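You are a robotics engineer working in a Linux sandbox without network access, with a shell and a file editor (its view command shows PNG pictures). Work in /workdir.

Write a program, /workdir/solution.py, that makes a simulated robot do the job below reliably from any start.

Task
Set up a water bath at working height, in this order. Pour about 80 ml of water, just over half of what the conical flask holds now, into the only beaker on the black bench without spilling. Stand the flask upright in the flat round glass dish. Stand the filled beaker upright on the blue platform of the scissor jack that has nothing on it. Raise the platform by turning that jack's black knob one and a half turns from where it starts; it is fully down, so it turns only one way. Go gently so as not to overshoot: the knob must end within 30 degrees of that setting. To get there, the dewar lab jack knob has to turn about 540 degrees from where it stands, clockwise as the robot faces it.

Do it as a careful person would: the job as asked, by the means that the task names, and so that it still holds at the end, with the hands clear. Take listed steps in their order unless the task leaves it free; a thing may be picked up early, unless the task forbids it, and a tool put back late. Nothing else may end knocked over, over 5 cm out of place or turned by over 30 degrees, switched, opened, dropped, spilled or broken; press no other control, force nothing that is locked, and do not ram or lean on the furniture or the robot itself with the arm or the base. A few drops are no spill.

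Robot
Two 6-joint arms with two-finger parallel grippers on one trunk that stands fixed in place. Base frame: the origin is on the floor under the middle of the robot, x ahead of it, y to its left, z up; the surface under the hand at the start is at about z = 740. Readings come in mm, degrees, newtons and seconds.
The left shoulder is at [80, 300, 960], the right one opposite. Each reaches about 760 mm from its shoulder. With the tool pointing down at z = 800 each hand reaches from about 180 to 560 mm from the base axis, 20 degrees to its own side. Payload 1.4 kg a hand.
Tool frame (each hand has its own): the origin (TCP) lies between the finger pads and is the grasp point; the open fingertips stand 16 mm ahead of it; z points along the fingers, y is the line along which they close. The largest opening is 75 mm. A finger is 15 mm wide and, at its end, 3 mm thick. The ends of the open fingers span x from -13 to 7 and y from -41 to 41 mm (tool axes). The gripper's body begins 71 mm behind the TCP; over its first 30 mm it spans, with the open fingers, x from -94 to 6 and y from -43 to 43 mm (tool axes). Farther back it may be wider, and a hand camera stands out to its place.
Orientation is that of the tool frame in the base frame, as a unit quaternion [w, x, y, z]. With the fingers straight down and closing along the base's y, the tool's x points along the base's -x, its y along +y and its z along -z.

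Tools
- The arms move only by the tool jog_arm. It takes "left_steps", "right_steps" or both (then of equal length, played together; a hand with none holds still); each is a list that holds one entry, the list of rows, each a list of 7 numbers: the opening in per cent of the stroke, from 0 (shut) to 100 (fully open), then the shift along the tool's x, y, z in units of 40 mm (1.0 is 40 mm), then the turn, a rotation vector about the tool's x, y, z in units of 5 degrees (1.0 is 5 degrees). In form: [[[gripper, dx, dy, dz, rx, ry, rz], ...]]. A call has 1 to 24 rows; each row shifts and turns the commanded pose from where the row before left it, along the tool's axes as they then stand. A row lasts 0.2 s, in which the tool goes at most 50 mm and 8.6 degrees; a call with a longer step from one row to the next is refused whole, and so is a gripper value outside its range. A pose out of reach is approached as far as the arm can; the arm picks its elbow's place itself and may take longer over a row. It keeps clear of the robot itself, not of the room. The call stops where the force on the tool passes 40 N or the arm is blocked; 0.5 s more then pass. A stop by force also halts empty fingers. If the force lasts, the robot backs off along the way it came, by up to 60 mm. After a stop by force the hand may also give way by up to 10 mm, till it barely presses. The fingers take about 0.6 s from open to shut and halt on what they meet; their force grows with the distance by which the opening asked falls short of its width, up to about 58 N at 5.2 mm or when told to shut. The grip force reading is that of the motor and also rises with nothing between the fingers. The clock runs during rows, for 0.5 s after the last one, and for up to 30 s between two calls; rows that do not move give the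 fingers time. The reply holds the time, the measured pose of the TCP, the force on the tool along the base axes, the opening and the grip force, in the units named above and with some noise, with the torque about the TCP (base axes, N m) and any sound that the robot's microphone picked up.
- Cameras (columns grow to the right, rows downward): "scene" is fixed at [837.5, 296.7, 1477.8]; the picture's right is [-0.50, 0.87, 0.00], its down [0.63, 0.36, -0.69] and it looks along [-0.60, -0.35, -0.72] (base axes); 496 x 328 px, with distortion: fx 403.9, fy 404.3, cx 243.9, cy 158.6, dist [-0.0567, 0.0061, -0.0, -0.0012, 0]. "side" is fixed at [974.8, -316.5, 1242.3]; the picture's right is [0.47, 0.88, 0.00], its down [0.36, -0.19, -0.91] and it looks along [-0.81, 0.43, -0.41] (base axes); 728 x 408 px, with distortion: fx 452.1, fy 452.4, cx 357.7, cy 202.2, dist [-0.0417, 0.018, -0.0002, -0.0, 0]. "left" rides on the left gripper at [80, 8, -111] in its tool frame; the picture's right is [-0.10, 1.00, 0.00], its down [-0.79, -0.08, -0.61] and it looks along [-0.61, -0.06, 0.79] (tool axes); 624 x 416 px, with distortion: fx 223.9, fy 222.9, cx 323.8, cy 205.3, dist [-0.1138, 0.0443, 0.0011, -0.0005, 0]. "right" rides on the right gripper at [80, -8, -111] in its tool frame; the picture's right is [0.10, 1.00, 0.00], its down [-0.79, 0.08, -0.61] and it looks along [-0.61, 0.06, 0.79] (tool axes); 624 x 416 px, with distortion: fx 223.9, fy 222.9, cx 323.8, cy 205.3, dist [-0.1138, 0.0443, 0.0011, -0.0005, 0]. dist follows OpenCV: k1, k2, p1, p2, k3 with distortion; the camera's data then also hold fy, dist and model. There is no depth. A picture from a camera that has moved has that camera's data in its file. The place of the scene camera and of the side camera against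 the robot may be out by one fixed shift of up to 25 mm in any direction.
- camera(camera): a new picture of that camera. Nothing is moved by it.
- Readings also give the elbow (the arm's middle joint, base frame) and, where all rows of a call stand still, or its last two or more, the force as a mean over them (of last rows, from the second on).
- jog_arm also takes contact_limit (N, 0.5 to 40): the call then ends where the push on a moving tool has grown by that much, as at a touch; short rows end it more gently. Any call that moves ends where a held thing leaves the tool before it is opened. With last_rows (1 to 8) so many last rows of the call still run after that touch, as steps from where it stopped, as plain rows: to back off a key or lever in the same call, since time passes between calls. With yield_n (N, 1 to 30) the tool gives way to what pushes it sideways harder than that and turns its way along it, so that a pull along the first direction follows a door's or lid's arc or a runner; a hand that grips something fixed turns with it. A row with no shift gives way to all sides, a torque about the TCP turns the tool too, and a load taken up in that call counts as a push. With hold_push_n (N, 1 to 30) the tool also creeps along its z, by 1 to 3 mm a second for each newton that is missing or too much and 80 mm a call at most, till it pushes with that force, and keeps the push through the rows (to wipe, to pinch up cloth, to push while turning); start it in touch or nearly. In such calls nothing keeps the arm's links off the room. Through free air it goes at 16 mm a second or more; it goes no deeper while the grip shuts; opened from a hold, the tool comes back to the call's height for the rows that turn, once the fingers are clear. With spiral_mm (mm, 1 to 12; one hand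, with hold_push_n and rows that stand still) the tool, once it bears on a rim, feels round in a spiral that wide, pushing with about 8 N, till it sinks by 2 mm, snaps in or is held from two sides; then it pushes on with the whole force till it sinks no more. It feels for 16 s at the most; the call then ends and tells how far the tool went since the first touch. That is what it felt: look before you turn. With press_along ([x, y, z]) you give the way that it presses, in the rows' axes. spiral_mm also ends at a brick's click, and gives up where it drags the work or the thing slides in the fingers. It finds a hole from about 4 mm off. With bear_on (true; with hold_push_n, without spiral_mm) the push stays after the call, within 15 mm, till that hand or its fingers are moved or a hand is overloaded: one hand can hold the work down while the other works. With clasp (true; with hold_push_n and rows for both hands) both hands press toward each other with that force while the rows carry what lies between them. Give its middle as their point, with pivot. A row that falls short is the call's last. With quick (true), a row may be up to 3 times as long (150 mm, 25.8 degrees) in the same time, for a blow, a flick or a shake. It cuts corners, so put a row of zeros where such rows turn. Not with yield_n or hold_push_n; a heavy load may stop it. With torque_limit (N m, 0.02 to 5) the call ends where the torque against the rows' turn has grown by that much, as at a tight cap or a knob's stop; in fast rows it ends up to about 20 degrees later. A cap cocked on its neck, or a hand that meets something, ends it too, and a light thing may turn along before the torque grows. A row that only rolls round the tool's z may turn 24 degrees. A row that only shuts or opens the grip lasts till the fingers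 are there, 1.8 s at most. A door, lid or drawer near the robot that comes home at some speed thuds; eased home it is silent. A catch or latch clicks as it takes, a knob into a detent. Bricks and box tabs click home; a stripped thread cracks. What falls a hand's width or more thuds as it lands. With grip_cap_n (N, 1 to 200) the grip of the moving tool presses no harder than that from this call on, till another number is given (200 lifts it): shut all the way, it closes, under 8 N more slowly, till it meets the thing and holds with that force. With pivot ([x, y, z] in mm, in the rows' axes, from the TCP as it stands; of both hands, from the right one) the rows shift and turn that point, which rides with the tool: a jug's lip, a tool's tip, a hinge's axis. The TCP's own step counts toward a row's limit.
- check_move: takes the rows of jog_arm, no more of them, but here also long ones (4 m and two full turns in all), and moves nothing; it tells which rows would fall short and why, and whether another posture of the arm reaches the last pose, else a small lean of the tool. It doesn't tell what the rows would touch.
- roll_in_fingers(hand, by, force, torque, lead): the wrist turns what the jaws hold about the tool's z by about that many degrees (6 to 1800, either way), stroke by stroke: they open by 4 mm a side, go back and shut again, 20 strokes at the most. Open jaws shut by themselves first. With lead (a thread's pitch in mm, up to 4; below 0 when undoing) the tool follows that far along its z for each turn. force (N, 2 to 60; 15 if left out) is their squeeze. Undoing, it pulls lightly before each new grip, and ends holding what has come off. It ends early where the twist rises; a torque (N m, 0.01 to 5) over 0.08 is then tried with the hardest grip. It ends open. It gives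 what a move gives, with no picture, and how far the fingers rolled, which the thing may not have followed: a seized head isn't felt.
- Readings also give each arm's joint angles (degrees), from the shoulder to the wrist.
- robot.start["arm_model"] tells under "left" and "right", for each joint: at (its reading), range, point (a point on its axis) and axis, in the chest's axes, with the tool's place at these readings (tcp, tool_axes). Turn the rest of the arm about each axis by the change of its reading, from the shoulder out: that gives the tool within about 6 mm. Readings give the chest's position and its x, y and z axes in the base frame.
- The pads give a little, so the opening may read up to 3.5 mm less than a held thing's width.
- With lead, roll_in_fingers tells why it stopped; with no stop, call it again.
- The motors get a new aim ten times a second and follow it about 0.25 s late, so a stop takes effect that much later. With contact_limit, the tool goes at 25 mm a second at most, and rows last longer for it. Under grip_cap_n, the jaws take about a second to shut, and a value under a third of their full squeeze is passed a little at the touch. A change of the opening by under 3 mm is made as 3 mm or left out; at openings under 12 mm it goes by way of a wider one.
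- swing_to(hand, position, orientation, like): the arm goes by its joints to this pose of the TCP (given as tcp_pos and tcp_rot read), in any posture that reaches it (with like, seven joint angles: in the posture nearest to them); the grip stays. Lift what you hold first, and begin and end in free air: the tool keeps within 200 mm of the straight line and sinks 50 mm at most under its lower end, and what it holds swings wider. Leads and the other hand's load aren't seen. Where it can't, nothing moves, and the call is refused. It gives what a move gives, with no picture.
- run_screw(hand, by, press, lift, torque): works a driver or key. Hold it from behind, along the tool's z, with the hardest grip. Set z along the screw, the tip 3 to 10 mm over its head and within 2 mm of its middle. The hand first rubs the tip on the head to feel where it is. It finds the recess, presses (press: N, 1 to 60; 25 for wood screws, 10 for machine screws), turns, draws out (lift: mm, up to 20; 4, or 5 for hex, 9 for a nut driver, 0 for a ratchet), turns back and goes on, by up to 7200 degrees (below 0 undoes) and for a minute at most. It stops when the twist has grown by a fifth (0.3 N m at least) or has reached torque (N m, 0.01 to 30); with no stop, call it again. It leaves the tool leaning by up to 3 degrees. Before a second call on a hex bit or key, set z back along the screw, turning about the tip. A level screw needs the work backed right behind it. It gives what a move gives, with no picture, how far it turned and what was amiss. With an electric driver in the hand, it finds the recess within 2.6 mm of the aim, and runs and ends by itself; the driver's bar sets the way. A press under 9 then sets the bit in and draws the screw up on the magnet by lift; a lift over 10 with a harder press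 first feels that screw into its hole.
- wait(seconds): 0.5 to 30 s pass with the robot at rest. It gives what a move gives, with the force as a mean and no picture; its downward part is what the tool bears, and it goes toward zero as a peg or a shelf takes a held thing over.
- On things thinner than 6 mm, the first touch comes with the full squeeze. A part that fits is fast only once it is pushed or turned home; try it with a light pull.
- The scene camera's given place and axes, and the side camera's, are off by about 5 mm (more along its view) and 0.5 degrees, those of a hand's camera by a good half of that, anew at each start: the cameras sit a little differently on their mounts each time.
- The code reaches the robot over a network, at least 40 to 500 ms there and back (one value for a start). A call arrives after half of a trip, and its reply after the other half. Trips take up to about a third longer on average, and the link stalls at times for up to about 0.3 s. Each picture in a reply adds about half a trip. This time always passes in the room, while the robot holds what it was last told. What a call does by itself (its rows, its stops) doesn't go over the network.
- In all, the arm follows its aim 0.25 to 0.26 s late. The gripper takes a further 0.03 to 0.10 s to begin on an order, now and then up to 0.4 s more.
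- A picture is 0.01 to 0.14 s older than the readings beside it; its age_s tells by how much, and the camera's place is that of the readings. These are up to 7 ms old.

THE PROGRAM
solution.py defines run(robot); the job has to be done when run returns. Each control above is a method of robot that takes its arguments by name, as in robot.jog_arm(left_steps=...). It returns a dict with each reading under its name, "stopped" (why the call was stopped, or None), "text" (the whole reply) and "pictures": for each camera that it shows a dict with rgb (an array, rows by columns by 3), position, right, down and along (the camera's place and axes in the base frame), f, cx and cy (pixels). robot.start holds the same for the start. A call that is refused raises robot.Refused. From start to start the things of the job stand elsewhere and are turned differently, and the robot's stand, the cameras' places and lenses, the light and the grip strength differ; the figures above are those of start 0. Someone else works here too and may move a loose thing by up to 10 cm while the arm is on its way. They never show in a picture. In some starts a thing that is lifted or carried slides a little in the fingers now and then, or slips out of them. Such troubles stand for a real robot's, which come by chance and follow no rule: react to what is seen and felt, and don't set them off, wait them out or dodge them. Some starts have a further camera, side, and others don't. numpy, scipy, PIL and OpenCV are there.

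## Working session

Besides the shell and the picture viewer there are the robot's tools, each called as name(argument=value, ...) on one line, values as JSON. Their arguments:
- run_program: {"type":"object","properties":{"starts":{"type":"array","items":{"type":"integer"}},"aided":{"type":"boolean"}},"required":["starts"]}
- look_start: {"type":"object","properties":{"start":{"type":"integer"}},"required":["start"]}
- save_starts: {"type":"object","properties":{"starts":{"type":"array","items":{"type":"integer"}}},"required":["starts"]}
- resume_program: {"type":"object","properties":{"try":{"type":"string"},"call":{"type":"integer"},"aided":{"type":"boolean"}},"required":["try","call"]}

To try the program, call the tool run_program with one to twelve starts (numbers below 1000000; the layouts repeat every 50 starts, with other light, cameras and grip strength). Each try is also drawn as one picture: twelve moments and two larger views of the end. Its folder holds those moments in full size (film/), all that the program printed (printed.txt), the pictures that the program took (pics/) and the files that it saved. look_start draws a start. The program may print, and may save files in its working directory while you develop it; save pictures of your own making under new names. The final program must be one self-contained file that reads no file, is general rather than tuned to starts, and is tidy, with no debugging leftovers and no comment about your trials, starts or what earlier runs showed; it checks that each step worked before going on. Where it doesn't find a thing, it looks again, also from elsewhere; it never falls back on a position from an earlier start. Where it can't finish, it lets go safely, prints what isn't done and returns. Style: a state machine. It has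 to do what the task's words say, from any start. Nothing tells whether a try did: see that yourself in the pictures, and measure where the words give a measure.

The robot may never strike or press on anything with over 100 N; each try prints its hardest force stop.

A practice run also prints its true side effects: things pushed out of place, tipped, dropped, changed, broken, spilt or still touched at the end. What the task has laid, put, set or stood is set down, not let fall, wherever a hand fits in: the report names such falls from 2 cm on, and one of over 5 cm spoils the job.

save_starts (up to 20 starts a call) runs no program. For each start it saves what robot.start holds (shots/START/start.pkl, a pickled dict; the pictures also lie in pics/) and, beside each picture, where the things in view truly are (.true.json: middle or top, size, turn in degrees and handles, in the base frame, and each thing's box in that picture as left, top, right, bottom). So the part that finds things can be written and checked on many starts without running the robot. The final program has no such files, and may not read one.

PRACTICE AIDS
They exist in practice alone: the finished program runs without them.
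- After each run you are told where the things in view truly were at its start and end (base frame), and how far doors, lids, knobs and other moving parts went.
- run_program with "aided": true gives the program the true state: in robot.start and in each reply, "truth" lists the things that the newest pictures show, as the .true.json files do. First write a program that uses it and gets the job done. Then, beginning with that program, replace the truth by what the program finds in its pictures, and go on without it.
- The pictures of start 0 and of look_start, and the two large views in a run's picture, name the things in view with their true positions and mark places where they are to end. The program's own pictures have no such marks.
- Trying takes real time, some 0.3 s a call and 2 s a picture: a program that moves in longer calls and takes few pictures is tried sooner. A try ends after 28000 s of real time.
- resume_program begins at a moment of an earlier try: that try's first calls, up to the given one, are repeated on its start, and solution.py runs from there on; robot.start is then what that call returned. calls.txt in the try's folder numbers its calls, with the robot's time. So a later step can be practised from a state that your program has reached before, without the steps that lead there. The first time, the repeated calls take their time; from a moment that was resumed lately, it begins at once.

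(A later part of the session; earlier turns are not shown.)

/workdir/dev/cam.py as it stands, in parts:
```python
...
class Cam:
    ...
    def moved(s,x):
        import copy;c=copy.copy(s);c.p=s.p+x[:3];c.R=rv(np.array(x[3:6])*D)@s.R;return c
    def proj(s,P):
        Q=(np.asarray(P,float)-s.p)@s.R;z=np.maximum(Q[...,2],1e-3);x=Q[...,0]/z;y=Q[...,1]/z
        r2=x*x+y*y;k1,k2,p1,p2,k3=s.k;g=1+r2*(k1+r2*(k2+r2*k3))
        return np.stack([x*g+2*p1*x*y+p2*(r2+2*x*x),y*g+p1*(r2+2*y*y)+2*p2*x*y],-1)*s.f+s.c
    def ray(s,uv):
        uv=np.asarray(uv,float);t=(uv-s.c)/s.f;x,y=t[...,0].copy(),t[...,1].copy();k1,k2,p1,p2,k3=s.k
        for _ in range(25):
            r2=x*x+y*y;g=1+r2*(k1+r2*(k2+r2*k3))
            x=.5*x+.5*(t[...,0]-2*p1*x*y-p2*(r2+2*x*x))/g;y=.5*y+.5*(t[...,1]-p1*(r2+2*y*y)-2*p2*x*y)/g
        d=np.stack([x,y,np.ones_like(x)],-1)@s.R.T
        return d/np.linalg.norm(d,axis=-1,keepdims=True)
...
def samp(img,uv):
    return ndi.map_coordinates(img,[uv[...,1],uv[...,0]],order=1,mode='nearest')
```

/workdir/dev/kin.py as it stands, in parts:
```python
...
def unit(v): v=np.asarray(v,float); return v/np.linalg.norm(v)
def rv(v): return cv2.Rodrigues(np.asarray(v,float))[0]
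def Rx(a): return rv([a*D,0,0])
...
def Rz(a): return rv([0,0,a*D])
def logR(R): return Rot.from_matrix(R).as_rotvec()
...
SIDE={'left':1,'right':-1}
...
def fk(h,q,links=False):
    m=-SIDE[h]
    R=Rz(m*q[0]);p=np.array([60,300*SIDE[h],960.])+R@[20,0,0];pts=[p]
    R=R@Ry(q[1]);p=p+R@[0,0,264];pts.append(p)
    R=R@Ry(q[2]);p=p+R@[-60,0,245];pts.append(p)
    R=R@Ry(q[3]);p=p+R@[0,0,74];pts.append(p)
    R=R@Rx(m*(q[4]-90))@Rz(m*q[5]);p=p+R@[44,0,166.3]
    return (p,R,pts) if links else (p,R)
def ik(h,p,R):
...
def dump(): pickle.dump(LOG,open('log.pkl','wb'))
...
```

View /workdir/v/a.png

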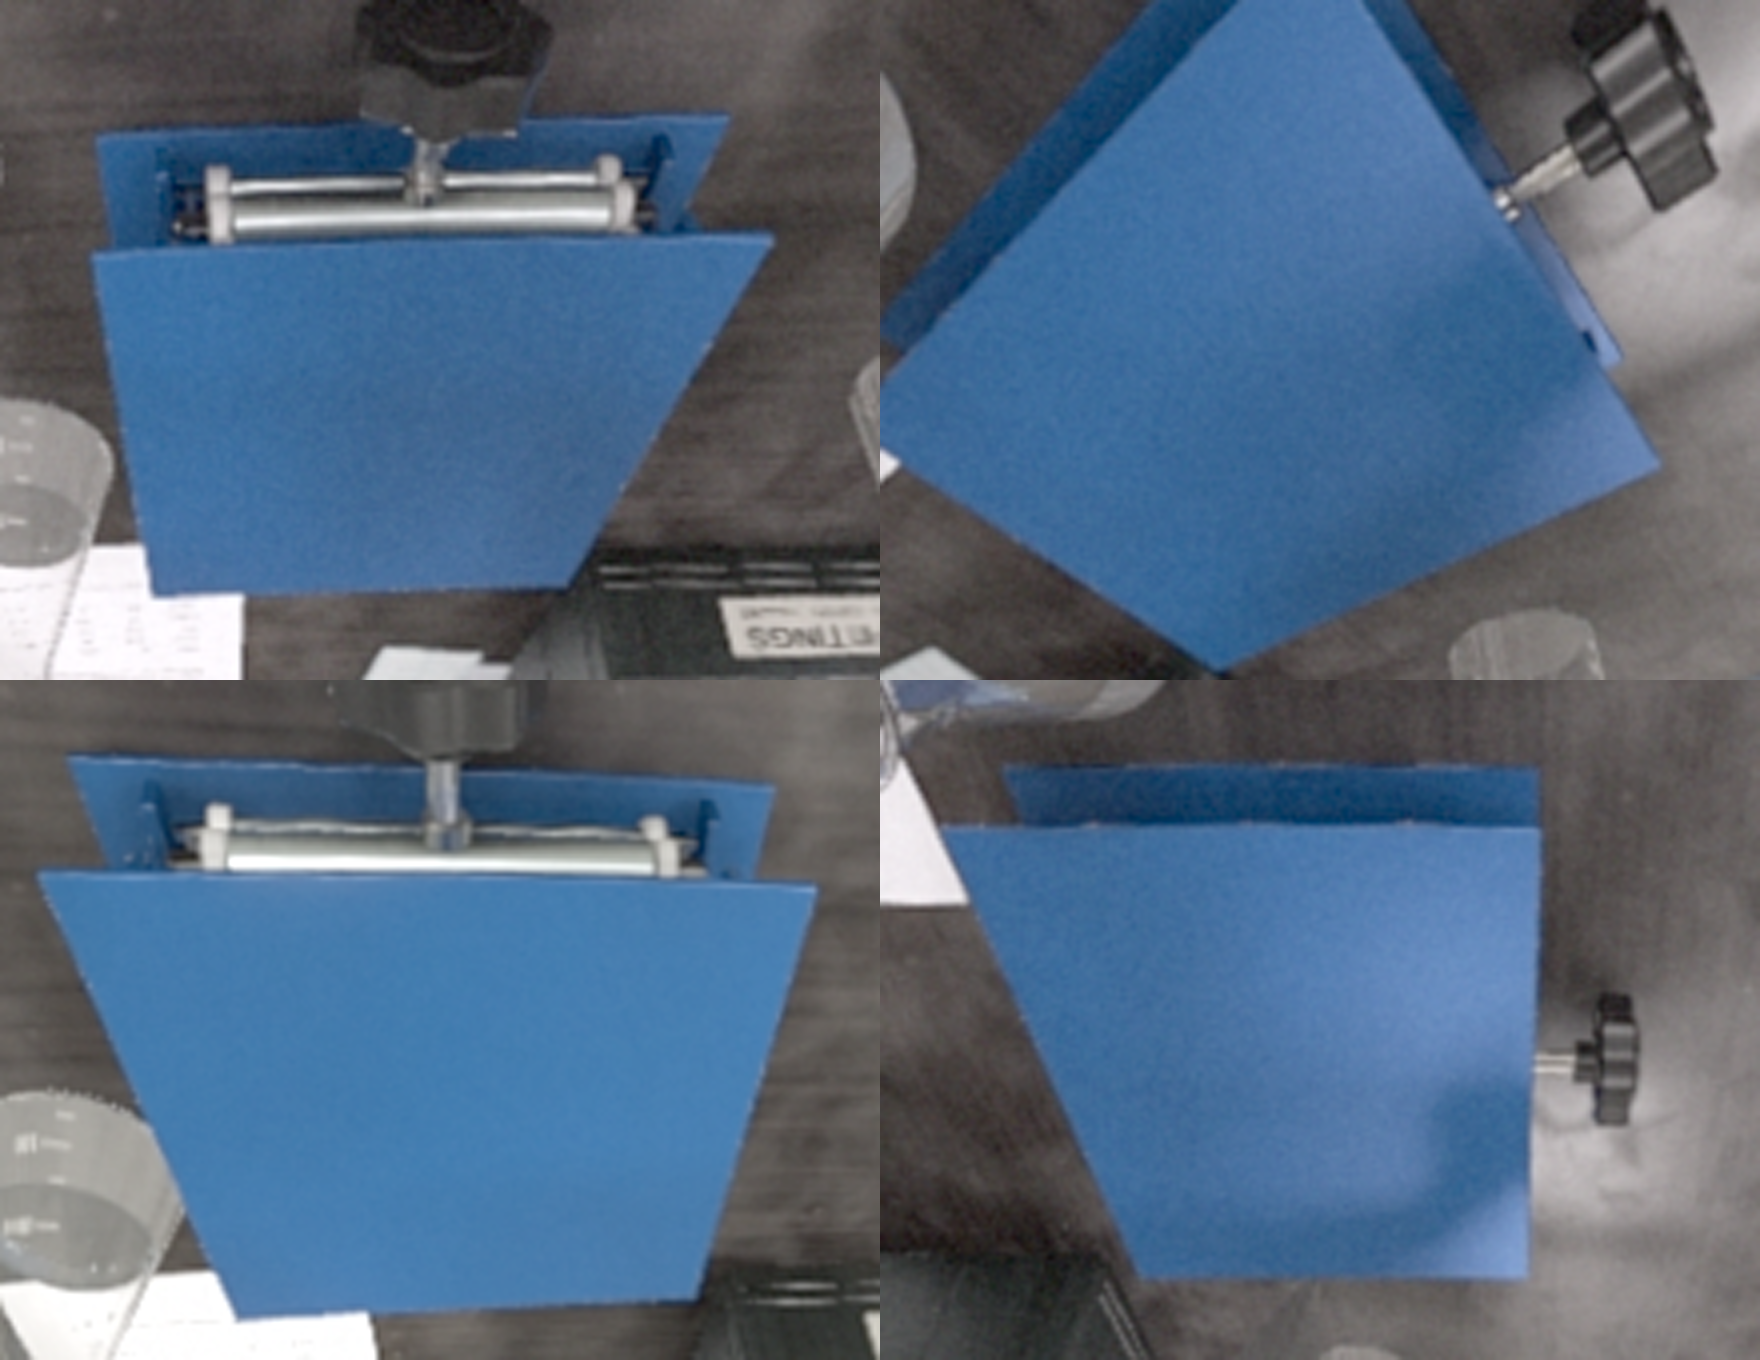

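```bash
cd /workdir/dev; cat > jk.py <<'E'
from cam import *
def finger_mask(h,shape=(416,624)):
    m=np.zeros(shape,np.uint8)
    P=np.array([(150,275),(258,165),(276,165),(276,275),(372,275),(372,165),(398,160),(510,270),(450,416),(200,416)])
    P2=np.array([(140,275),(258,160),(276,160),(276,275),(372,275),(372,170),(398,165),(490,270),(450,416),(200,416)])
    cv2.fillPoly(m,[P if h=='left' else P2],1);return m>0
def jack_lines(G,cam_local):
    "G: a(x half),b(y half),ztop,thick,a2,b2,zb -> list of (P0,P1,inward,kind) in jack frame"
    a,b,zt,th,a2,b2,zb=G;out=[]
    for kind,(ha,hb,z,t) in enumerate(((a,b,zt,th),(a2,b2,zb,zb-740))):
        C=np.array([[-ha,-hb],[ha,-hb],[ha,hb],[-ha,hb]])
        for i in range(4):
            p0,p1=C[i],C[(i+1)%4];n=unit([p1[1]-p0[1],p0[0]-p1[0]])
            zz=z-t if (cam_local[:2]-p0)@n>0 else z
            out.append((np.r_[p0,zz],np.r_[p1,zz],np.r_[-n,0],kind))
    return out
def jack_edges(c,J,G,rng,h,n=24):
    Rj=Rz(J[2]);o=np.array([J[0],J[1],0]);cl=Rj.T@(c.p-o)
    f=c.rgb.astype(np.float32);blue=cv2.GaussianBlur(f[...,2]-f[...,0],(0,0),.7);lum=cv2.GaussianBlur(f[...,2],(0,0),.7)
    fm=finger_mask(h);res=[]
    for li,(p0,p1,inw,kind) in enumerate(jack_lines(G,cl)):
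        t=np.linspace(.04,.96,n)[:,None];P=p0+(p1-p0)*t
        if kind==1:
            X=P+(cl-P)*((G[2]-P[:,2])/(cl[2]-P[:,2]))[:,None];ok=(abs(X[:,0])>G[0]+5)|(abs(X[:,1])>G[1]+5)
        else: ok=np.ones(n,bool)
        W=P@Rj.T+o;uv=c.proj(W);tg=c.proj(W+Rj@unit(p1-p0))-uv;nr=np.c_[-tg[:,1],tg[:,0]];nr/=np.linalg.norm(nr,axis=1,keepdims=True)
        nr*=np.sign(((c.proj(W+Rj@inw)-uv)*nr).sum(1))[:,None]
        s=np.arange(-rng,rng+.01,.25);S=uv[:,None]+nr[:,None]*s[None,:,None]
        g=samp(blue,S+nr[:,None])-samp(blue,S-nr[:,None])
        k=g.argmax(1);e=S[np.arange(n),k]
        ok&=(g.max(1)>8)&(k>0)&(k<len(s)-1)&(e[:,0]>3)&(e[:,0]<620)&(e[:,1]>3)&(e[:,1]<412)&(((W-c.p)@c.R[:,2])>20)
        ok&=~fm[np.clip(e[:,1].astype(int),0,415),np.clip(e[:,0].astype(int),0,623)]
        res+=[(li,*e[i],g[i].max()) for i in np.where(ok)[0]]
    return np.array(res).reshape(-1,4)
def jack_resid(c,J,G,E,loc):
    "loc: rays in camera axes"
    Rj=Rz(J[2]);o=np.array([J[0],J[1],0]);cl=Rj.T@(c.p-o);d=loc@c.R.T@Rj
    N=np.array([unit(np.cross(p0-cl,p1-cl)) for p0,p1,_,_ in jack_lines(G,cl)])
    return (d*N[E[:,0].astype(int)]).sum(1)*c.f[0]
def fit_one(c0,J,G,h,x=None):
    x=np.zeros(6) if x is None else x
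    for rng,sc in ((22,4),(12,2),(6,1),(3,.5),(2.5,.4)):
        c=c0.moved(x);E=jack_edges(c,J,G,rng,h)
        if rng>10: E=E[E[:,0]<4]
        loc=c.ray(E[:,1:3])@c.R
        x=least_squares(lambda x:np.r_[jack_resid(c0.moved(x),J,G,E,loc),x[:3]/30,x[3:]/10],x,loss='cauchy',f_scale=sc).x
    return x,E,loc
E
cat > t3.py <<'E'
from jk import *
np.set_printoptions(precision=2,suppress=True,linewidth=170)
import sys
data=[]
G=np.array([91.5,98,796,2,91.5,98,743.])
for run,J in (('005_start0',[480,0,0]),('005_start6',[530,0,0])):
    L=pickle.load(open(f'../runs/{run}/log.pkl','rb'))
    for l in L:
        c=Cam(l['pic']);x,E,loc=fit_one(c,J,G,l['cam']);r=jack_resid(c.moved(x),J,G,E,loc)
        data.append(dict(run=run,J=J,c=c,x=x,E=E,loc=loc,l=l))
        if run=='005_start0':print(l['cam'],l['tag'],x,len(E),np.bincount(E[:,0].astype(int),minlength=8),np.median(abs(r)).round(2))
pickle.dump(data,open('cal0.pkl','wb'))
E
python3 t3.py
```

```text
right cal [-5.41 20.41 -8.63 -2.46 -1.19 -2.3 ] 73 [20 23 15 15  0  0  0  0] 0.15
right cal [ 1.23  5.12 -2.21 -0.72 -0.43 -2.18] 124 [24 24 24 24  4  0  4 20] 0.21
right cal [-0.85  6.97 -2.05 -1.06 -0.14 -2.15] 123 [24 24 24 24  2  0  2 23] 0.19
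right cal [-2.79 50.13 15.31 -7.56  0.47 -1.87] 76 [21 14 17 24  0  0  0  0] 0.12
right cal+ [-28.73  34.48  -7.15  -3.97  -4.03  -2.92] 78 [21 23 10 24  0  0  0  0] 0.19
right cal- [-3.7  49.64 14.97 -7.69  0.18 -2.03] 79 [21 16 18 24  0  0  0  0] 0.21
right cal [-3.05 34.82  5.68 -4.53  0.23 -2.11] 86 [17 16 16 19  0  0  0 18] 0.17
right cal [ 0.57  2.32  1.39 -0.42  1.54 -1.82] 99 [18 24 24 17 14  2  0  0] 0.17
right cal [-47.13  45.51  -1.31  -5.22  -6.09  -4.33] 85 [21 23 16 22  3  0  0  0] 0.37
right cal [-0.27  5.14 -1.17 -1.24  0.18 -2.07] 96 [21 24 24 16  0  0  1 10] 0.04
right cal+ [-1.1   5.69 -1.9  -1.25  0.14 -1.92] 105 [23 24 24 20  0  0  1 13] 0.17
right cal- [ 0.43  2.86 -1.94 -0.9   0.18 -2.06] 99 [22 24 24 17  0  0  1 11] 0.15
right cal [ 5.76 48.24 17.89 -8.22  1.56 -0.58] 69 [15 10 21 23  0  0  0  0] 0.22
right cal [-25.81  28.26 -10.79  -3.09  -4.31  -3.02] 78 [20 23 11 24  0  0  0  0] 0.25
right cal [-0.42  4.38 -0.87 -1.3   0.23 -1.95] 79 [20 24 24 11  0  0  0  0] 0.08
right cal [-4.48 19.21  1.88 -3.63  0.16 -1.96] 72 [ 9 20 23 20  0  0  0  0] 0.2
right cal+ [-4.01 18.96  1.93 -3.64  0.22 -1.88] 73 [10 20 23 20  0  0  0  0] 0.17
right cal- [-4.54 19.57  2.27 -3.8  -0.02 -2.23] 72 [ 9 21 23 19  0  0  0  0] 0.23
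right cal [-1.92  0.64  0.69 -0.78  1.23 -1.7 ] 118 [24 24 24 17 24  2  0  3] 0.19
right cal [-0.35  4.1  -6.48 -1.01 -1.01 -1.97] 72 [24 24 21  3  0  0  0  0] 0.18
left cal [-5.69 -9.13 -5.79 -1.66 -2.27 -0.66] 80 [24 20  9 24  0  0  3  0] 0.11
left cal [17.63 -4.34 -8.21 -1.54 -0.28 -1.12] 109 [21 20 24 18  0  2 24  0] 0.29
left cal [-3.43 -6.76 -8.69 -1.73 -1.97 -1.02] 105 [24 17 23 22  2  0  0 17] 0.15
left cal [-1.02 -3.13 -6.66 -2.12 -1.17 -0.46] 125 [24 24 24 24  3  0  3 23] 0.21
left cal+ [-0.75 -2.45 -6.69 -2.14 -1.13 -0.51] 125 [24 24 24 24  3  0  3 23] 0.19
left cal- [-2.52 -3.27 -7.29 -2.21 -1.2  -0.82] 126 [24 24 24 24  3  0  3 24] 0.2
left cal [ -5.11  -8.19 -11.4   -1.94  -2.09  -0.68] 63 [24 24  6  9  0  0  0  0] 0.14
left cal [-3.88 -3.6  -8.66 -1.74 -2.   -0.75] 115 [24 18 24 24  1  0  1 23] 0.18
left cal [-2.45 -4.49 -6.74 -1.98 -1.29 -0.96] 107 [24 24 24 24  4  0  2  5] 0.21
left cal [-2.64 -3.48 -3.71 -1.87 -1.23 -0.92] 94 [21 24 24 16  0  0  2  7] 0.05
left cal+ [-0.89 -1.1  -3.78 -2.12 -1.24 -0.7 ] 92 [20 24 24 15  0  0  2  7] 0.12
left cal- [-3.17 -2.14 -4.22 -2.09 -1.27 -1.03] 97 [21 24 24 17  0  0  2  9] 0.04
left cal [-4.88 -9.07 -6.79 -1.91 -1.98 -0.85] 84 [24 23  0 20  1  0  0 16] 0.03
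left cal [-3.42 -5.58 -9.41 -1.81 -1.98 -0.74] 83 [24 24 20 11  0  0  0  4] 0.16
left cal [ -4.56 -27.04  -7.     1.31  -2.71  -0.03] 113 [21 24 19 24  1  0  0 24] 0.18
left cal [-4.42 -7.22 -8.95 -1.8  -2.3  -0.41] 85 [17 24 16 24  0  0  4  0] 0.17
left cal+ [-5.09 -8.   -9.21 -1.72 -2.27 -0.35] 84 [17 24 16 23  0  0  4  0] 0.16
left cal- [-5.98 -8.09 -9.51 -1.92 -2.46 -0.71] 75 [19 24  9 23  0  0  0  0] 0.2
left cal [-2.65 -4.05 -7.3  -1.76 -2.01 -0.7 ] 123 [24 24 24 24  2  0  2 23] 0.19
left cal [-1.28 -2.02 -4.02 -1.82 -1.65 -0.79] 85 [20 24 24 12  0  0  1  4] 0.13
```

```bash
cd /workdir/dev; cat > t4.py <<'E'
from jk import *
import copy
np.set_printoptions(precision=2,suppress=True,linewidth=170)
data=pickle.load(open('cal0.pkl','rb'))
def corr(c,h,q,dq,m):
    p0,R0=fk(h,q);p1,R1=fk(h,q+dq);A=R1@R0.T
    c2=copy.copy(c);c2.p=p1+A@(c.p-p0)+R1@m[:3];c2.R=R1@rv(m[3:]*D)@R0.T@c.R;return c2
G=np.array([91.5,98,796,2,91.5,98,743.])
groups={}
for d in data:
    h=d['l']['cam'];d['h']=h;d['q']=np.delete(np.array(d['l']['read'][h+'_joint angles']),2);groups.setdefault((d['run'],h),[]).append(d)
X={}
for key,ds in groups.items():
    h=key[1]
    good=[d for d in ds if np.bincount(d['E'][:,0].astype(int),minlength=8)[7]>9 and abs(d['x'][:3]).max()<15]
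    def res(x,ds): return np.concatenate([jack_resid(corr(d['c'],h,d['q'],x[:6],x[6:]),d['J'],G,d['E'],d['loc']) for d in ds]+[x[:6]/2*3,x[6:9]/2*3,x[9:]/.3*3])
    x=least_squares(res,np.zeros(12),args=(good,),loss='cauchy').x
    for rng in (5,3):
        for d in ds:
            c=corr(d['c'],h,d['q'],x[:6],x[6:]);d['E']=jack_edges(c,d['J'],G,rng,h);d['loc']=c.ray(d['E'][:,1:3])@c.R
        x=least_squares(res,x,args=(ds,),loss='cauchy').x
    X[key]=x;print(key,len(good),x,np.median(abs(res(x,ds))))
keys=list(groups)
def resall(z):
    G2=G.copy();G2[[0,1,3,4,5,6]]=z[:6];out=[]
    for i,k in enumerate(keys):
        x=z[6+12*i:18+12*i]
        out+=[jack_resid(corr(d['c'],k[1],d['q'],x[:6],x[6:]),d['J'],G2,d['E'],d['loc']) for d in groups[k]]+[x[:6]/2*3,x[6:9]/2*3,x[9:]/.3*3]
    return np.concatenate(out)
z=least_squares(resall,np.r_[G[[0,1,3,4,5,6]],np.concatenate([X[k] for k in keys])],loss='cauchy',max_nfev=15).x
print(z[:6]);print(z[6:].reshape(-1,12));print(np.median(abs(resall(z))))
G[[0,1,3,4,5,6]]=z[:6]
for i,k in enumerate(keys):
    x=z[6+12*i:18+12*i];print(k)
    for d in groups[k]:
        c=corr(d['c'],k[1],d['q'],x[:6],x[6:]);E=jack_edges(c,d['J'],G,3,k[1]);loc=c.ray(E[:,1:3])@c.R
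        r0=jack_resid(c,d['J'],G,E,loc)
        y=least_squares(lambda y:np.r_[jack_resid(c.moved(y),d['J'],G,E,loc),y[:3]/3,y[3:]/1],np.zeros(6),loss='cauchy',f_scale=.4).x
        if i<2:print('  ',d['l']['tag'].ljust(4),d['q'].round(0),y,np.median(abs(r0)).round(2))
E
time python3 t4.py
```

```text
('005_start0', 'right') 5 [ 0.16  0.39  0.03  0.34  1.08  1.86 -1.61 -1.52 -0.43  0.02 -0.11  0.02] 0.4020808547087574
('005_start0', 'left') 7 [ 0.44  0.45 -0.02 -1.74 -0.91 -0.17  4.06 -2.74  2.1  -0.44 -1.1   0.01] 0.46640549440641343
('005_start6', 'right') 10 [-0.07  0.26 -0.06 -0.07 -0.14  2.25  2.44  2.64  0.02  0.08 -0.69 -0.  ] 0.3916738172667639
('005_start6', 'left') 9 [ 0.95  0.28 -0.63 -0.98  2.26  2.96  3.17 -2.43 -5.43 -0.98 -0.51  0.01] 0.4168301904993907
[ 91.79  98.85   0.99  91.49  98.17 743.97]
[[ 0.06  0.23  0.02  0.45  0.98  1.83 -1.33 -1.67 -0.57 -0.04 -0.08  0.02]
 [ 0.41  0.42 -0.17 -1.57 -0.93 -0.13  3.91 -2.71  1.41 -0.41 -1.02  0.01]
 [-0.14  0.22 -0.14  0.05 -0.2   2.19  2.41  2.49 -0.63  0.02 -0.64 -0.  ]
 [ 0.88  0.26 -0.66 -0.93  2.18  2.94  3.11 -1.43 -6.26 -0.82 -0.49  0.01]]
0.3927620891853575
('005_start0', 'right')
   cal  [ 36.  26.  78.  62.  77. -38.] [ 0.94 -0.1  -0.64  0.    0.11  0.2 ] 0.25
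   cal  [ 46.   2. 105.  47. 112.  46.] [ 0.67  1.28  0.23 -0.28  0.   -0.09] 0.24
   cal  [38. 14. 87. 52. 97. 41.] [-0.72  0.9   0.42 -0.03 -0.06  0.13] 0.43
   cal  [ 30.  25.  66.  81.  73. -57.] [1.22 0.03 0.39 0.07 0.11 0.12] 0.37
   cal+ [ 30.  26.  65.  81.  74. -56.] [ 1.29  0.1  -0.03  0.    0.13  0.24] 0.21
   cal- [ 29.  25.  66.  80.  73. -57.] [ 0.81 -1.5  -0.65  0.07 -0.14 -0.02] 0.72
   cal  [ 28.  22.  83.  48.  89. -10.] [ 0.19  0.34 -1.42  0.35  0.03  0.32] 0.96
   cal  [ 16.  26.  77.  50.  68. -13.] [0.97 0.02 0.24 0.23 0.12 0.05] 0.74
   cal  [ 27.  26.  67.  77.  77. -65.] [ 0.66  0.16 -0.54  0.1   0.09  0.03] 0.23
   cal  [40. 27. 71. 55. 92. 21.] [ 0.45  0.39  0.44 -0.29  0.01  0.07] 0.38
   cal+ [40. 28. 72. 55. 92. 21.] [-0.43  0.74 -0.06 -0.24  0.03  0.26] 0.47
   cal- [39. 27. 73. 54. 91. 20.] [ 1.23 -0.71  0.21 -0.16  0.07  0.01] 0.73
   cal  [ 30.  22.  74.  76.  74. -81.] [ 0.22  0.01 -0.42  0.02 -0.04  0.14] 0.18
   cal  [ 34.  21.  80.  67.  81. -56.] [ 1.23 -0.93  0.01 -0.06  0.07 -0.03] 0.73
   cal  [34. 50. 37. 78. 84.  4.] [ 0.97 -0.1   0.32 -0.04  0.06  0.13] 0.19
   cal  [ 33.  38.  59.  67.  74. -26.] [ 0.88 -0.49 -0.58  0.05  0.14  0.31] 0.27
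   cal+ [ 33.  38.  59.  67.  74. -27.] [ 0.55 -0.44 -0.7   0.05  0.11  0.21] 0.24
   cal- [ 32.  37.  59.  67.  74. -27.] [ 1.98 -2.18 -0.19  0.09  0.13  0.06] 0.92
   cal  [ 27.   4. 105.  45.  73. -55.] [ 0.78  0.44 -0.03 -0.08  0.06  0.24] 0.24
   cal  [ 43.  46.  38.  79. 109.  53.] [-0.38  1.93 -1.02 -0.38 -0.15 -0.01] 0.22
('005_start0', 'left')
   cal  [ 32.  26.  68.  64.  78. -64.] [-7.1  -1.65  0.1   0.24 -1.07  0.33] 0.23
   cal  [18. 24. 76. 62. 80. -2.] [-1.63  2.09 -1.8  -0.07 -0.54 -0.17] 0.48
   cal  [41. 30. 73. 54. 88. 20.] [-0.53  0.42 -0.98 -0.17 -0.19 -0.38] 0.45
   cal  [ 47.  30.  67.  73. 118.  54.] [ 0.71  5.1   1.13 -0.96  0.17  0.17] 0.49
   cal+ [ 47.  30.  67.  73. 117.  55.] [ 1.03  6.1   1.25 -1.05  0.22  0.14] 0.67
   cal- [ 47.  31.  67.  73. 118.  55.] [-0.42  3.7   1.02 -0.9   0.21 -0.03] 0.62
   cal  [ 40.  44.  37.  81.  88. -18.] [-0.59 -0.33 -0.92 -0.09 -0.06 -0.08] 0.42
   cal  [34. 36. 58. 78. 94. 55.] [-1.53  5.24 -1.95 -0.93 -0.25 -0.16] 0.41
   cal  [ 52.  16.  81.  62. 121.  46.] [-0.56  1.26  1.69 -0.41  0.14  0.01] 0.33
   cal  [ 47.  32.  64.  64. 114.  68.] [-0.45  3.24  1.   -0.53  0.03 -0.25] 0.15
   cal+ [ 46.  32.  63.  64. 113.  68.] [ 1.1   4.76  0.76 -0.62  0.   -0.04] 0.72
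   cal- [ 47.  34.  62.  64. 114.  68.] [-0.75  4.11  0.59 -0.66  0.02 -0.33] 0.38
   cal  [ 43.  12.  98.  43.  85. -28.] [-3.78 -2.36  0.47  0.12 -0.64 -0.02] 0.87
   cal  [ 37.  44.  45.  76. 105.  25.] [-0.59  3.73 -0.09 -0.77  0.01 -0.07] 0.38
   cal  [27. 26. 65. 73. 87. 12.] [-1.2   3.98 -3.58 -0.6  -0.42 -0.03] 0.36
   cal  [ 34.  36.  63.  70.  77. -40.] [-2.72 -1.33 -0.54  0.38 -0.7   0.11] 0.46
   cal+ [ 34.  37.  62.  70.  76. -41.] [-3.53 -1.81 -1.12  0.38 -0.75  0.11] 0.23
   cal- [ 34.  36.  62.  70.  77. -40.] [-3.82 -1.7  -1.03  0.2  -0.78 -0.17] 0.47
   cal  [34. 15. 82. 68. 99. 57.] [-1.38  6.08 -0.81 -1.15 -0.27 -0.2 ] 0.33
   cal  [ 40.  22.  76.  53. 102.  59.] [ 0.5   5.16  1.42 -0.65 -0.05 -0.19] 0.88
('005_start6', 'right')
('005_start6', 'left')
real	0m22.288s
user	0m29.911s
sys	0m0.092s
```

```bash
cd /workdir/dev; cat > t5.py <<'E'
from jk import *
import copy
np.set_printoptions(precision=2,suppress=True,linewidth=170)
data=pickle.load(open('cal0.pkl','rb'))
G=np.array([91.5,98.5,796,1,91.5,98.2,743.5])
def fit2(c0,J,h,x):
    for rng,sc in ((5,2),(3,.7),(2.5,.4),(2,.4)):
        c=c0.moved(x);E=jack_edges(c,J,G,rng,h,40);loc=c.ray(E[:,1:3])@c.R
        r=least_squares(lambda x:np.r_[jack_resid(c0.moved(x),J,G,E,loc),x[:3]/100,x[3:]/30],x,loss='cauchy',f_scale=sc);x=r.x
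    res=jack_resid(c0.moved(x),J,G,E,loc)
    return x,r.jac.T@r.jac/.5**2,np.exp(-res**2/.5).sum(),E
init={('005_start0','right'):[0,4,-1,-1.1,0,-2],('005_start0','left'):[-3,-4,-6,-1.9,-1.7,-.7]}
rng=np.random.default_rng(0)
for d in data:
    h=d['l']['cam'];d['h']=h;d['q']=np.delete(np.array(d['l']['read'][h+'_joint angles']),2)
for key in sorted({(d['run'],d['h']) for d in data}):
    ds=[d for d in data if (d['run'],d['h'])==key]
    for d in ds:
        cands=[d['x']]+[e['x'] for e in ds if np.bincount(e['E'][:,0].astype(int),minlength=8)[7]>9 and abs(e['x'][:3]).max()<15][:6]
        best=max((fit2(d['c'],d['J'],d['h'],np.array(x,float)) for x in cands),key=lambda t:t[2])
        d['x2'],d['H'],d['sc'],d['E2']=best
        print(key[0][-1],d['h'],d['l']['tag'].ljust(4),d['q'].round(0),d['x2'],int(d['sc']),np.sqrt(np.diag(np.linalg.inv(d['H'])))[3:]) if key[1]=='left' else 0
pickle.dump(data,open('cal1.pkl','wb'))
E
time python3 t5.py
```

```text
0 left cal  [ 32.  26.  68.  64.  78. -64.] [-4.96 -7.05 -6.87 -2.05 -2.16 -0.69] 121 [0.21 0.34 0.13]
0 left cal  [18. 24. 76. 62. 80. -2.] [-0.79 -5.02 -7.34 -1.17 -2.5  -0.68] 216 [0.12 0.14 0.08]
0 left cal  [41. 30. 73. 54. 88. 20.] [-2.3  -6.12 -6.77 -1.81 -1.64 -1.04] 162 [0.24 0.12 0.11]
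0 left cal  [ 47.  30.  67.  73. 118.  54.] [ 0.11 -2.96 -4.37 -2.13 -0.81 -0.48] 184 [0.27 0.12 0.14]
0 left cal+ [ 47.  30.  67.  73. 117.  55.] [ 0.21 -2.63 -4.39 -2.11 -0.8  -0.5 ] 185 [0.25 0.11 0.13]
0 left cal- [ 47.  31.  67.  73. 118.  55.] [-1.21 -3.68 -4.56 -2.14 -0.77 -0.77] 182 [0.26 0.12 0.14]
0 left cal  [ 40.  44.  37.  81.  88. -18.] [ -3.35  -5.27 -10.59  -2.33  -1.77  -0.88] 98 [0.34 0.32 0.22]
0 left cal  [34. 36. 58. 78. 94. 55.] [-1.82 -2.01 -6.28 -2.   -1.53 -0.77] 173 [0.35 0.14 0.11]
0 left cal  [ 52.  16.  81.  62. 121.  46.] [-1.05 -4.33 -4.24 -2.02 -0.92 -0.91] 154 [0.28 0.14 0.16]
0 left cal  [ 47.  32.  64.  64. 114.  68.] [-1.16 -4.78 -2.25 -1.7  -0.91 -0.81] 145 [0.25 0.13 0.14]
0 left cal+ [ 46.  32.  63.  64. 113.  68.] [ 0.92 -4.86 -2.7  -1.53 -0.87 -0.47] 141 [0.24 0.13 0.15]
0 left cal- [ 47.  34.  62.  64. 114.  68.] [-1.47 -4.09 -2.31 -1.86 -0.87 -0.84] 147 [0.24 0.13 0.14]
0 left cal  [ 43.  12.  98.  43.  85. -28.] [-3.2  -7.96 -5.77 -2.05 -1.67 -0.99] 132 [0.29 0.17 0.18]
0 left cal  [ 37.  44.  45.  76. 105.  25.] [-1.44 -3.59 -7.55 -2.1  -1.53 -0.86] 130 [0.27 0.16 0.13]
0 left cal  [27. 26. 65. 73. 87. 12.] [-1.12 -4.03 -8.79 -1.66 -2.18 -0.6 ] 209 [0.17 0.15 0.09]
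0 left cal  [ 34.  36.  63.  70.  77. -40.] [-3.66 -6.34 -8.77 -1.94 -2.12 -0.41] 132 [0.18 0.25 0.1 ]
0 left cal+ [ 34.  37.  62.  70.  76. -41.] [-3.9  -7.   -8.92 -1.88 -2.02 -0.4 ] 128 [0.17 0.25 0.1 ]
0 left cal- [ 34.  36.  62.  70.  77. -40.] [-5.03 -7.06 -9.42 -2.12 -2.24 -0.7 ] 118 [0.22 0.27 0.12]
0 left cal  [34. 15. 82. 68. 99. 57.] [-1.2  -2.86 -4.95 -1.9  -1.66 -0.76] 185 [0.28 0.14 0.13]
0 left cal  [ 40.  22.  76.  53. 102.  59.] [ 0.26 -2.92 -1.67 -1.71 -1.27 -0.73] 131 [0.32 0.16 0.14]
6 left cal  [ 38.  20.  87.  45.  83. -33.] [-9.78 -3.97  2.78 -0.62 -2.37  3.02] 145 [0.23 0.14 0.17]
6 left cal  [24. 40. 42. 82. 86.  9.] [ -7.16 -27.95   1.23   3.11  -2.89   3.42] 156 [0.27 0.19 0.12]
6 left cal  [ 31.  53.  33.  84.  76. -44.] [ -9.36 -24.46   7.06   3.65  -3.13   2.8 ] 103 [0.34 0.43 0.14]
6 left cal  [30. 25. 69. 70. 97. 53.] [-2.64 -8.24 -0.61  0.15 -2.74  2.67] 189 [0.28 0.14 0.12]
6 left cal+ [30. 24. 70. 70. 97. 53.] [-1.06 -6.98 -0.11  0.08 -2.66  2.97] 184 [0.29 0.14 0.12]
6 left cal- [30. 25. 71. 71. 98. 54.] [-2.17 -8.7  -0.69  0.34 -2.81  2.74] 187 [0.28 0.14 0.12]
6 left cal  [ 36.  32.  61.  58. 100.  55.] [-1.15 -8.08  3.07 -0.78 -2.    3.29] 124 [0.33 0.18 0.16]
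6 left cal  [ 12.  43.  48.  74.  54. -96.] [-8.88  0.76  6.77  1.26 -1.44  2.69] 181 [0.12 0.24 0.12]
6 left cal  [ 12.  49.  41.  76.  57. -54.] [-7.95 -3.92  5.96  1.63 -1.41  2.76] 179 [0.12 0.23 0.15]
6 left cal  [ 33.  -1. 115.  29.  81. -47.] [-10.03  -2.16   5.02  -0.74  -1.98   3.44] 193 [0.14 0.14 0.11]
6 left cal+ [ 33.  -1. 116.  29.  82. -46.] [-9.74 -1.8   4.47 -0.84 -2.02  3.44] 209 [0.13 0.14 0.11]
6 left cal- [ 34.  -2. 116.  28.  82. -46.] [-10.31  -2.78   4.62  -0.91  -2.04   3.27] 197 [0.13 0.14 0.12]
6 left cal  [ 31.  34.  56.  64.  90. -14.] [-9.01 -6.06  0.62 -0.58 -2.66  2.92] 176 [0.18 0.16 0.12]
6 left cal  [ 45.  56.  28.  77. 110.  65.] [-2.08 -6.26  2.54 -1.26 -2.62  2.64] 161 [0.23 0.14 0.13]
6 left cal  [ 30.  46.  31.  75.  84. -47.] [-9.98 -6.84  3.42 -0.07 -2.22  3.04] 108 [0.45 0.38 0.16]
6 left cal  [ 25.  25.  80.  43.  80. -49.] [-10.5   -4.29   4.59  -0.3   -2.13   3.25] 176 [0.13 0.21 0.11]
6 left cal+ [ 24.  25.  81.  43.  79. -50.] [-10.1   -2.71   4.44  -0.19  -2.05   3.44] 174 [0.13 0.22 0.11]
6 left cal- [ 24.  23.  82.  42.  80. -49.] [-10.77  -4.23   4.61  -0.34  -2.11   3.3 ] 182 [0.13 0.21 0.11]
6 left cal  [40. 39. 58. 56. 94. 30.] [-4.78 -7.59  1.15 -0.59 -2.27  3.08] 163 [0.29 0.12 0.13]
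6 left cal  [ 34.  28.  71.  57. 105.  33.] [-4.2  -8.25 -0.76 -0.79 -2.91  2.91] 143 [0.26 0.15 0.12]
real	0m43.750s
user	0m43.059s
sys	0m0.767s
```

```bash
cd /workdir/dev; cat > t6.py <<'E'
from jk import *
np.set_printoptions(precision=2,suppress=True,linewidth=170)
data=pickle.load(open('cal1.pkl','rb'))
def jac(h,q,pc):
    p0,R0=fk(h,q);Jm=[]
    for i in range(6):
        dq=np.zeros(6);dq[i]=.01;p1,R1=fk(h,q+dq);A=R1@R0.T;Jm.append(np.r_[p1+A@(pc-p0)-pc,logR(A)/D]/.01)
    M=np.zeros((6,6));M[:3,:3]=R0;M[3:,3:]=R0
    B=np.zeros((6,6));B[:3,:3]=np.eye(3);B[3:,3:]=np.eye(3);r=pc-[60,300*SIDE[h],900]
    for i in range(3): B[:3,3+i]=np.cross(np.eye(3)[i]*D,r)
    return np.array(Jm).T,M,B
def tau(h,q):
    def U(q):
        p,R,pts=fk(h,q,True);return 9.81e-3*(1.4*(pts[0][2]+pts[1][2])/2+1.0*(pts[1][2]+pts[2][2])/2+.45*(pts[2][2]+pts[3][2])/2+.4*pts[3][2]+.6*(pts[3]+R@[3,0,70])[2])
    return np.array([-(U(q+np.eye(6)[i]*.01)-U(q))/.01/D for i in range(6)])
for key in sorted({(d['run'],d['h']) for d in data}):
    ds=[d for d in data if (d['run'],d['h'])==key];h=key[1];print(key)
    for name in ('off','off+base','off+flex'):
        A=[];b=[];W=[]
        for d in ds:
            Jm,M,B=jac(h,d['q'],d['c'].p);t=tau(h,d['q'])
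            A.append(np.c_[Jm,M,B,Jm*t]);b.append(d['x2']);C=np.linalg.inv(d['H'])+np.diag([.5]*3+[.08]*3)**2;W.append(np.linalg.cholesky(np.linalg.inv(C)).T)
        sg=np.r_[[2]*6,[2]*3,[.3]*3,[1e-4]*12]
        if 'base' in name: sg[12:18]=[3,3,3,1,1,1]
        if 'flex' in name: sg[18:]=[1e-4,.3,.3,1,1,1]
        w=np.ones(len(ds))
        for it in range(10):
            AA=np.vstack([wi*Wi@Ai for wi,Wi,Ai in zip(w,W,A)]+[np.diag(1/sg)]);bb=np.concatenate([wi*Wi@bi for wi,Wi,bi in zip(w,W,b)]+[sg*0])
            x=np.linalg.lstsq(AA,bb,rcond=None)[0];chi=np.array([np.sum((Wi@(Ai@x-bi))**2) for Wi,Ai,bi in zip(W,A,b)]);w=1/np.sqrt(1+(chi/20)**2)
        print('  ',name.ljust(9),x[:6],x[6:12],x[12:18] if 'base' in name else x[18:] if 'flex' in name else '','chi',np.median(chi).round(1),np.sort(chi)[-4:].round())
print(tau('left',np.array([30,30,70,60,100,30.])))
E
python3 t6.py
```

```text
('005_start0', 'left')
   off       [ 0.52 -1.34  2.38 -3.16 -0.83 -0.01] [-0.48 -1.31  3.22 -0.26 -0.18  0.06]  chi 11.5 [17. 19. 28. 43.]
   off+base  [-0.01  0.04 -0.07 -2.36 -1.05 -0.46] [-2.32 -1.85  3.72 -0.21 -0.04  0.09] [-8.35  1.88 -1.79  0.17 -0.12  0.  ] chi 4.2 [ 9. 10. 12. 13.]
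   off+flex  [ 0.52 -3.16  3.18 -3.03 -0.83 -0.02] [-0.65 -1.56  5.66 -0.29 -0.3   0.07] [-0.    0.16 -0.14  0.35  1.89  0.08] chi 6.0 [ 9. 11. 12. 12.]
('005_start0', 'right')
   off       [ 0.09  0.93 -0.68  0.73  1.05  1.61] [-1.4  -1.58 -1.67 -0.11 -0.17  0.12]  chi 6.8 [ 10.  13.  17. 119.]
   off+base  [ 0.18  1.36 -0.1   0.52  0.9   1.8 ] [-0.68 -1.55 -1.19 -0.09 -0.18  0.12] [ 3.33  0.08  1.13  0.24 -0.74  0.05] chi 3.7 [  9.  11.  13. 119.]
   off+flex  [ 0.09  1.27 -1.17  0.78  1.11  1.62] [-1.   -1.39 -1.81 -0.14 -0.14  0.11] [ 0.   -0.02  0.04  0.19 -1.   -0.04] chi 4.1 [ 10.  15.  20. 115.]
('005_start6', 'left')
   off       [ 1.01 -1.17  1.06 -1.86  2.34  3.18] [ 1.51 -0.35 -1.98 -0.62 -0.08 -0.04]  chi 13.2 [ 33.  76. 302. 655.]
   off+base  [ 0.45  0.37 -0.1  -1.92  2.17  2.78] [-1.11  0.36 -1.47 -0.46  0.18 -0.09] [-7.24  0.63 -0.56 -0.3  -0.56 -0.11] chi 6.5 [ 13.  15. 325. 560.]
   off+flex  [ 0.9  -2.67  1.95 -1.94  2.2   3.09] [ 1.05 -0.41  0.86 -0.61 -0.09 -0.03] [ 0.    0.12 -0.13  0.6   1.24  0.05] chi 7.4 [ 11.  28. 286. 568.]
('005_start6', 'right')
   off       [-0.23 -0.01  0.33 -0.36 -0.29  2.04] [ 0.53  2.36 -0.78 -0.05 -0.33 -0.07]  chi 9.1 [13. 14. 15. 20.]
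   off+base  [-0.01  1.09 -0.11 -0.54 -0.43  2.32] [-0.39  2.72 -0.54  0.04 -0.18 -0.08] [-0.78 -3.7   1.27  0.12 -0.59 -0.  ] chi 7.4 [10. 13. 13. 14.]
   off+flex  [-0.24 -0.46  1.24 -0.7  -0.3   2.04] [ 0.24  2.35 -1.31 -0.05 -0.25 -0.06] [-0.    0.04 -0.13  0.26 -0.57  0.03] chi 8.4 [12. 12. 14. 20.]
[-0.    9.32  5.24  0.43 -0.06 -0.  ]
```

```bash
cd /workdir/dev; cat > t7.py <<'E'
from kin import *
np.set_printoptions(precision=2,suppress=True,linewidth=170)
for run in ('005_start0','005_start6'):
  L=pickle.load(open(f'../runs/{run}/log.pkl','rb'));prev=None
  for h in SIDE:
    rows=[];prev=None
    for l in L:
        if l['cam']!=h: continue
        q=np.delete(np.array(l['read'][h+'_joint angles']),2);qc=ik(h,*l['cmd']);p,R=l['cmd']
        if l['tag']=='cal+': frm=ik(h,p+15,R@Rz(5)@Rx(4))
        elif l['tag']=='cal-': frm=ik(h,p-15,R@Rz(-5)@Rx(-4))
        else: frm=prev
        if frm is not None: rows.append((qc-frm,qc-q,l['tag']!='cal'))
        prev=qc
    mv=np.array([r[0] for r in rows]);e=np.array([r[1] for r in rows])
    print(run,h)
    print('  up  ',np.array([e[mv[:,i]>2,i].mean() for i in range(6)]),np.array([e[mv[:,i]>2,i].std() for i in range(6)]))
    print('  down',np.array([e[mv[:,i]<-2,i].mean() for i in range(6)]),np.array([e[mv[:,i]<-2,i].std() for i in range(6)]))
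E
python3 t7.py
```

```text
005_start0 left
  up   [0.06 0.58 0.3  0.1  0.25 0.18] [0.14 0.17 0.36 0.24 0.11 0.1 ]
  down [-0.13 -0.62 -0.28 -0.11 -0.24 -0.13] [0.09 0.23 0.44 0.26 0.13 0.14]
005_start0 right
  up   [0.08 0.59 0.36 0.11 0.28 0.26] [0.08 0.16 0.23 0.25 0.15 0.11]
  down [-0.23 -0.79 -0.37 -0.25 -0.44 -0.34] [0.09 0.16 0.39 0.15 0.15 0.16]
005_start6 left
  up   [0.14 0.36 0.35 0.19 0.32 0.24] [0.1  0.28 0.24 0.37 0.18 0.14]
  down [-0.15 -0.72 -0.19 -0.24 -0.41 -0.09] [0.11 0.12 0.44 0.14 0.2  0.09]
005_start6 right
  up   [0.   0.68 0.29 0.3  0.53 0.27] [0.08 0.16 0.21 0.26 0.11 0.09]
  down [-0.1  -0.59 -0.47 -0.22 -0.47 -0.21] [0.07 0.13 0.31 0.23 0.12 0.1 ]
```

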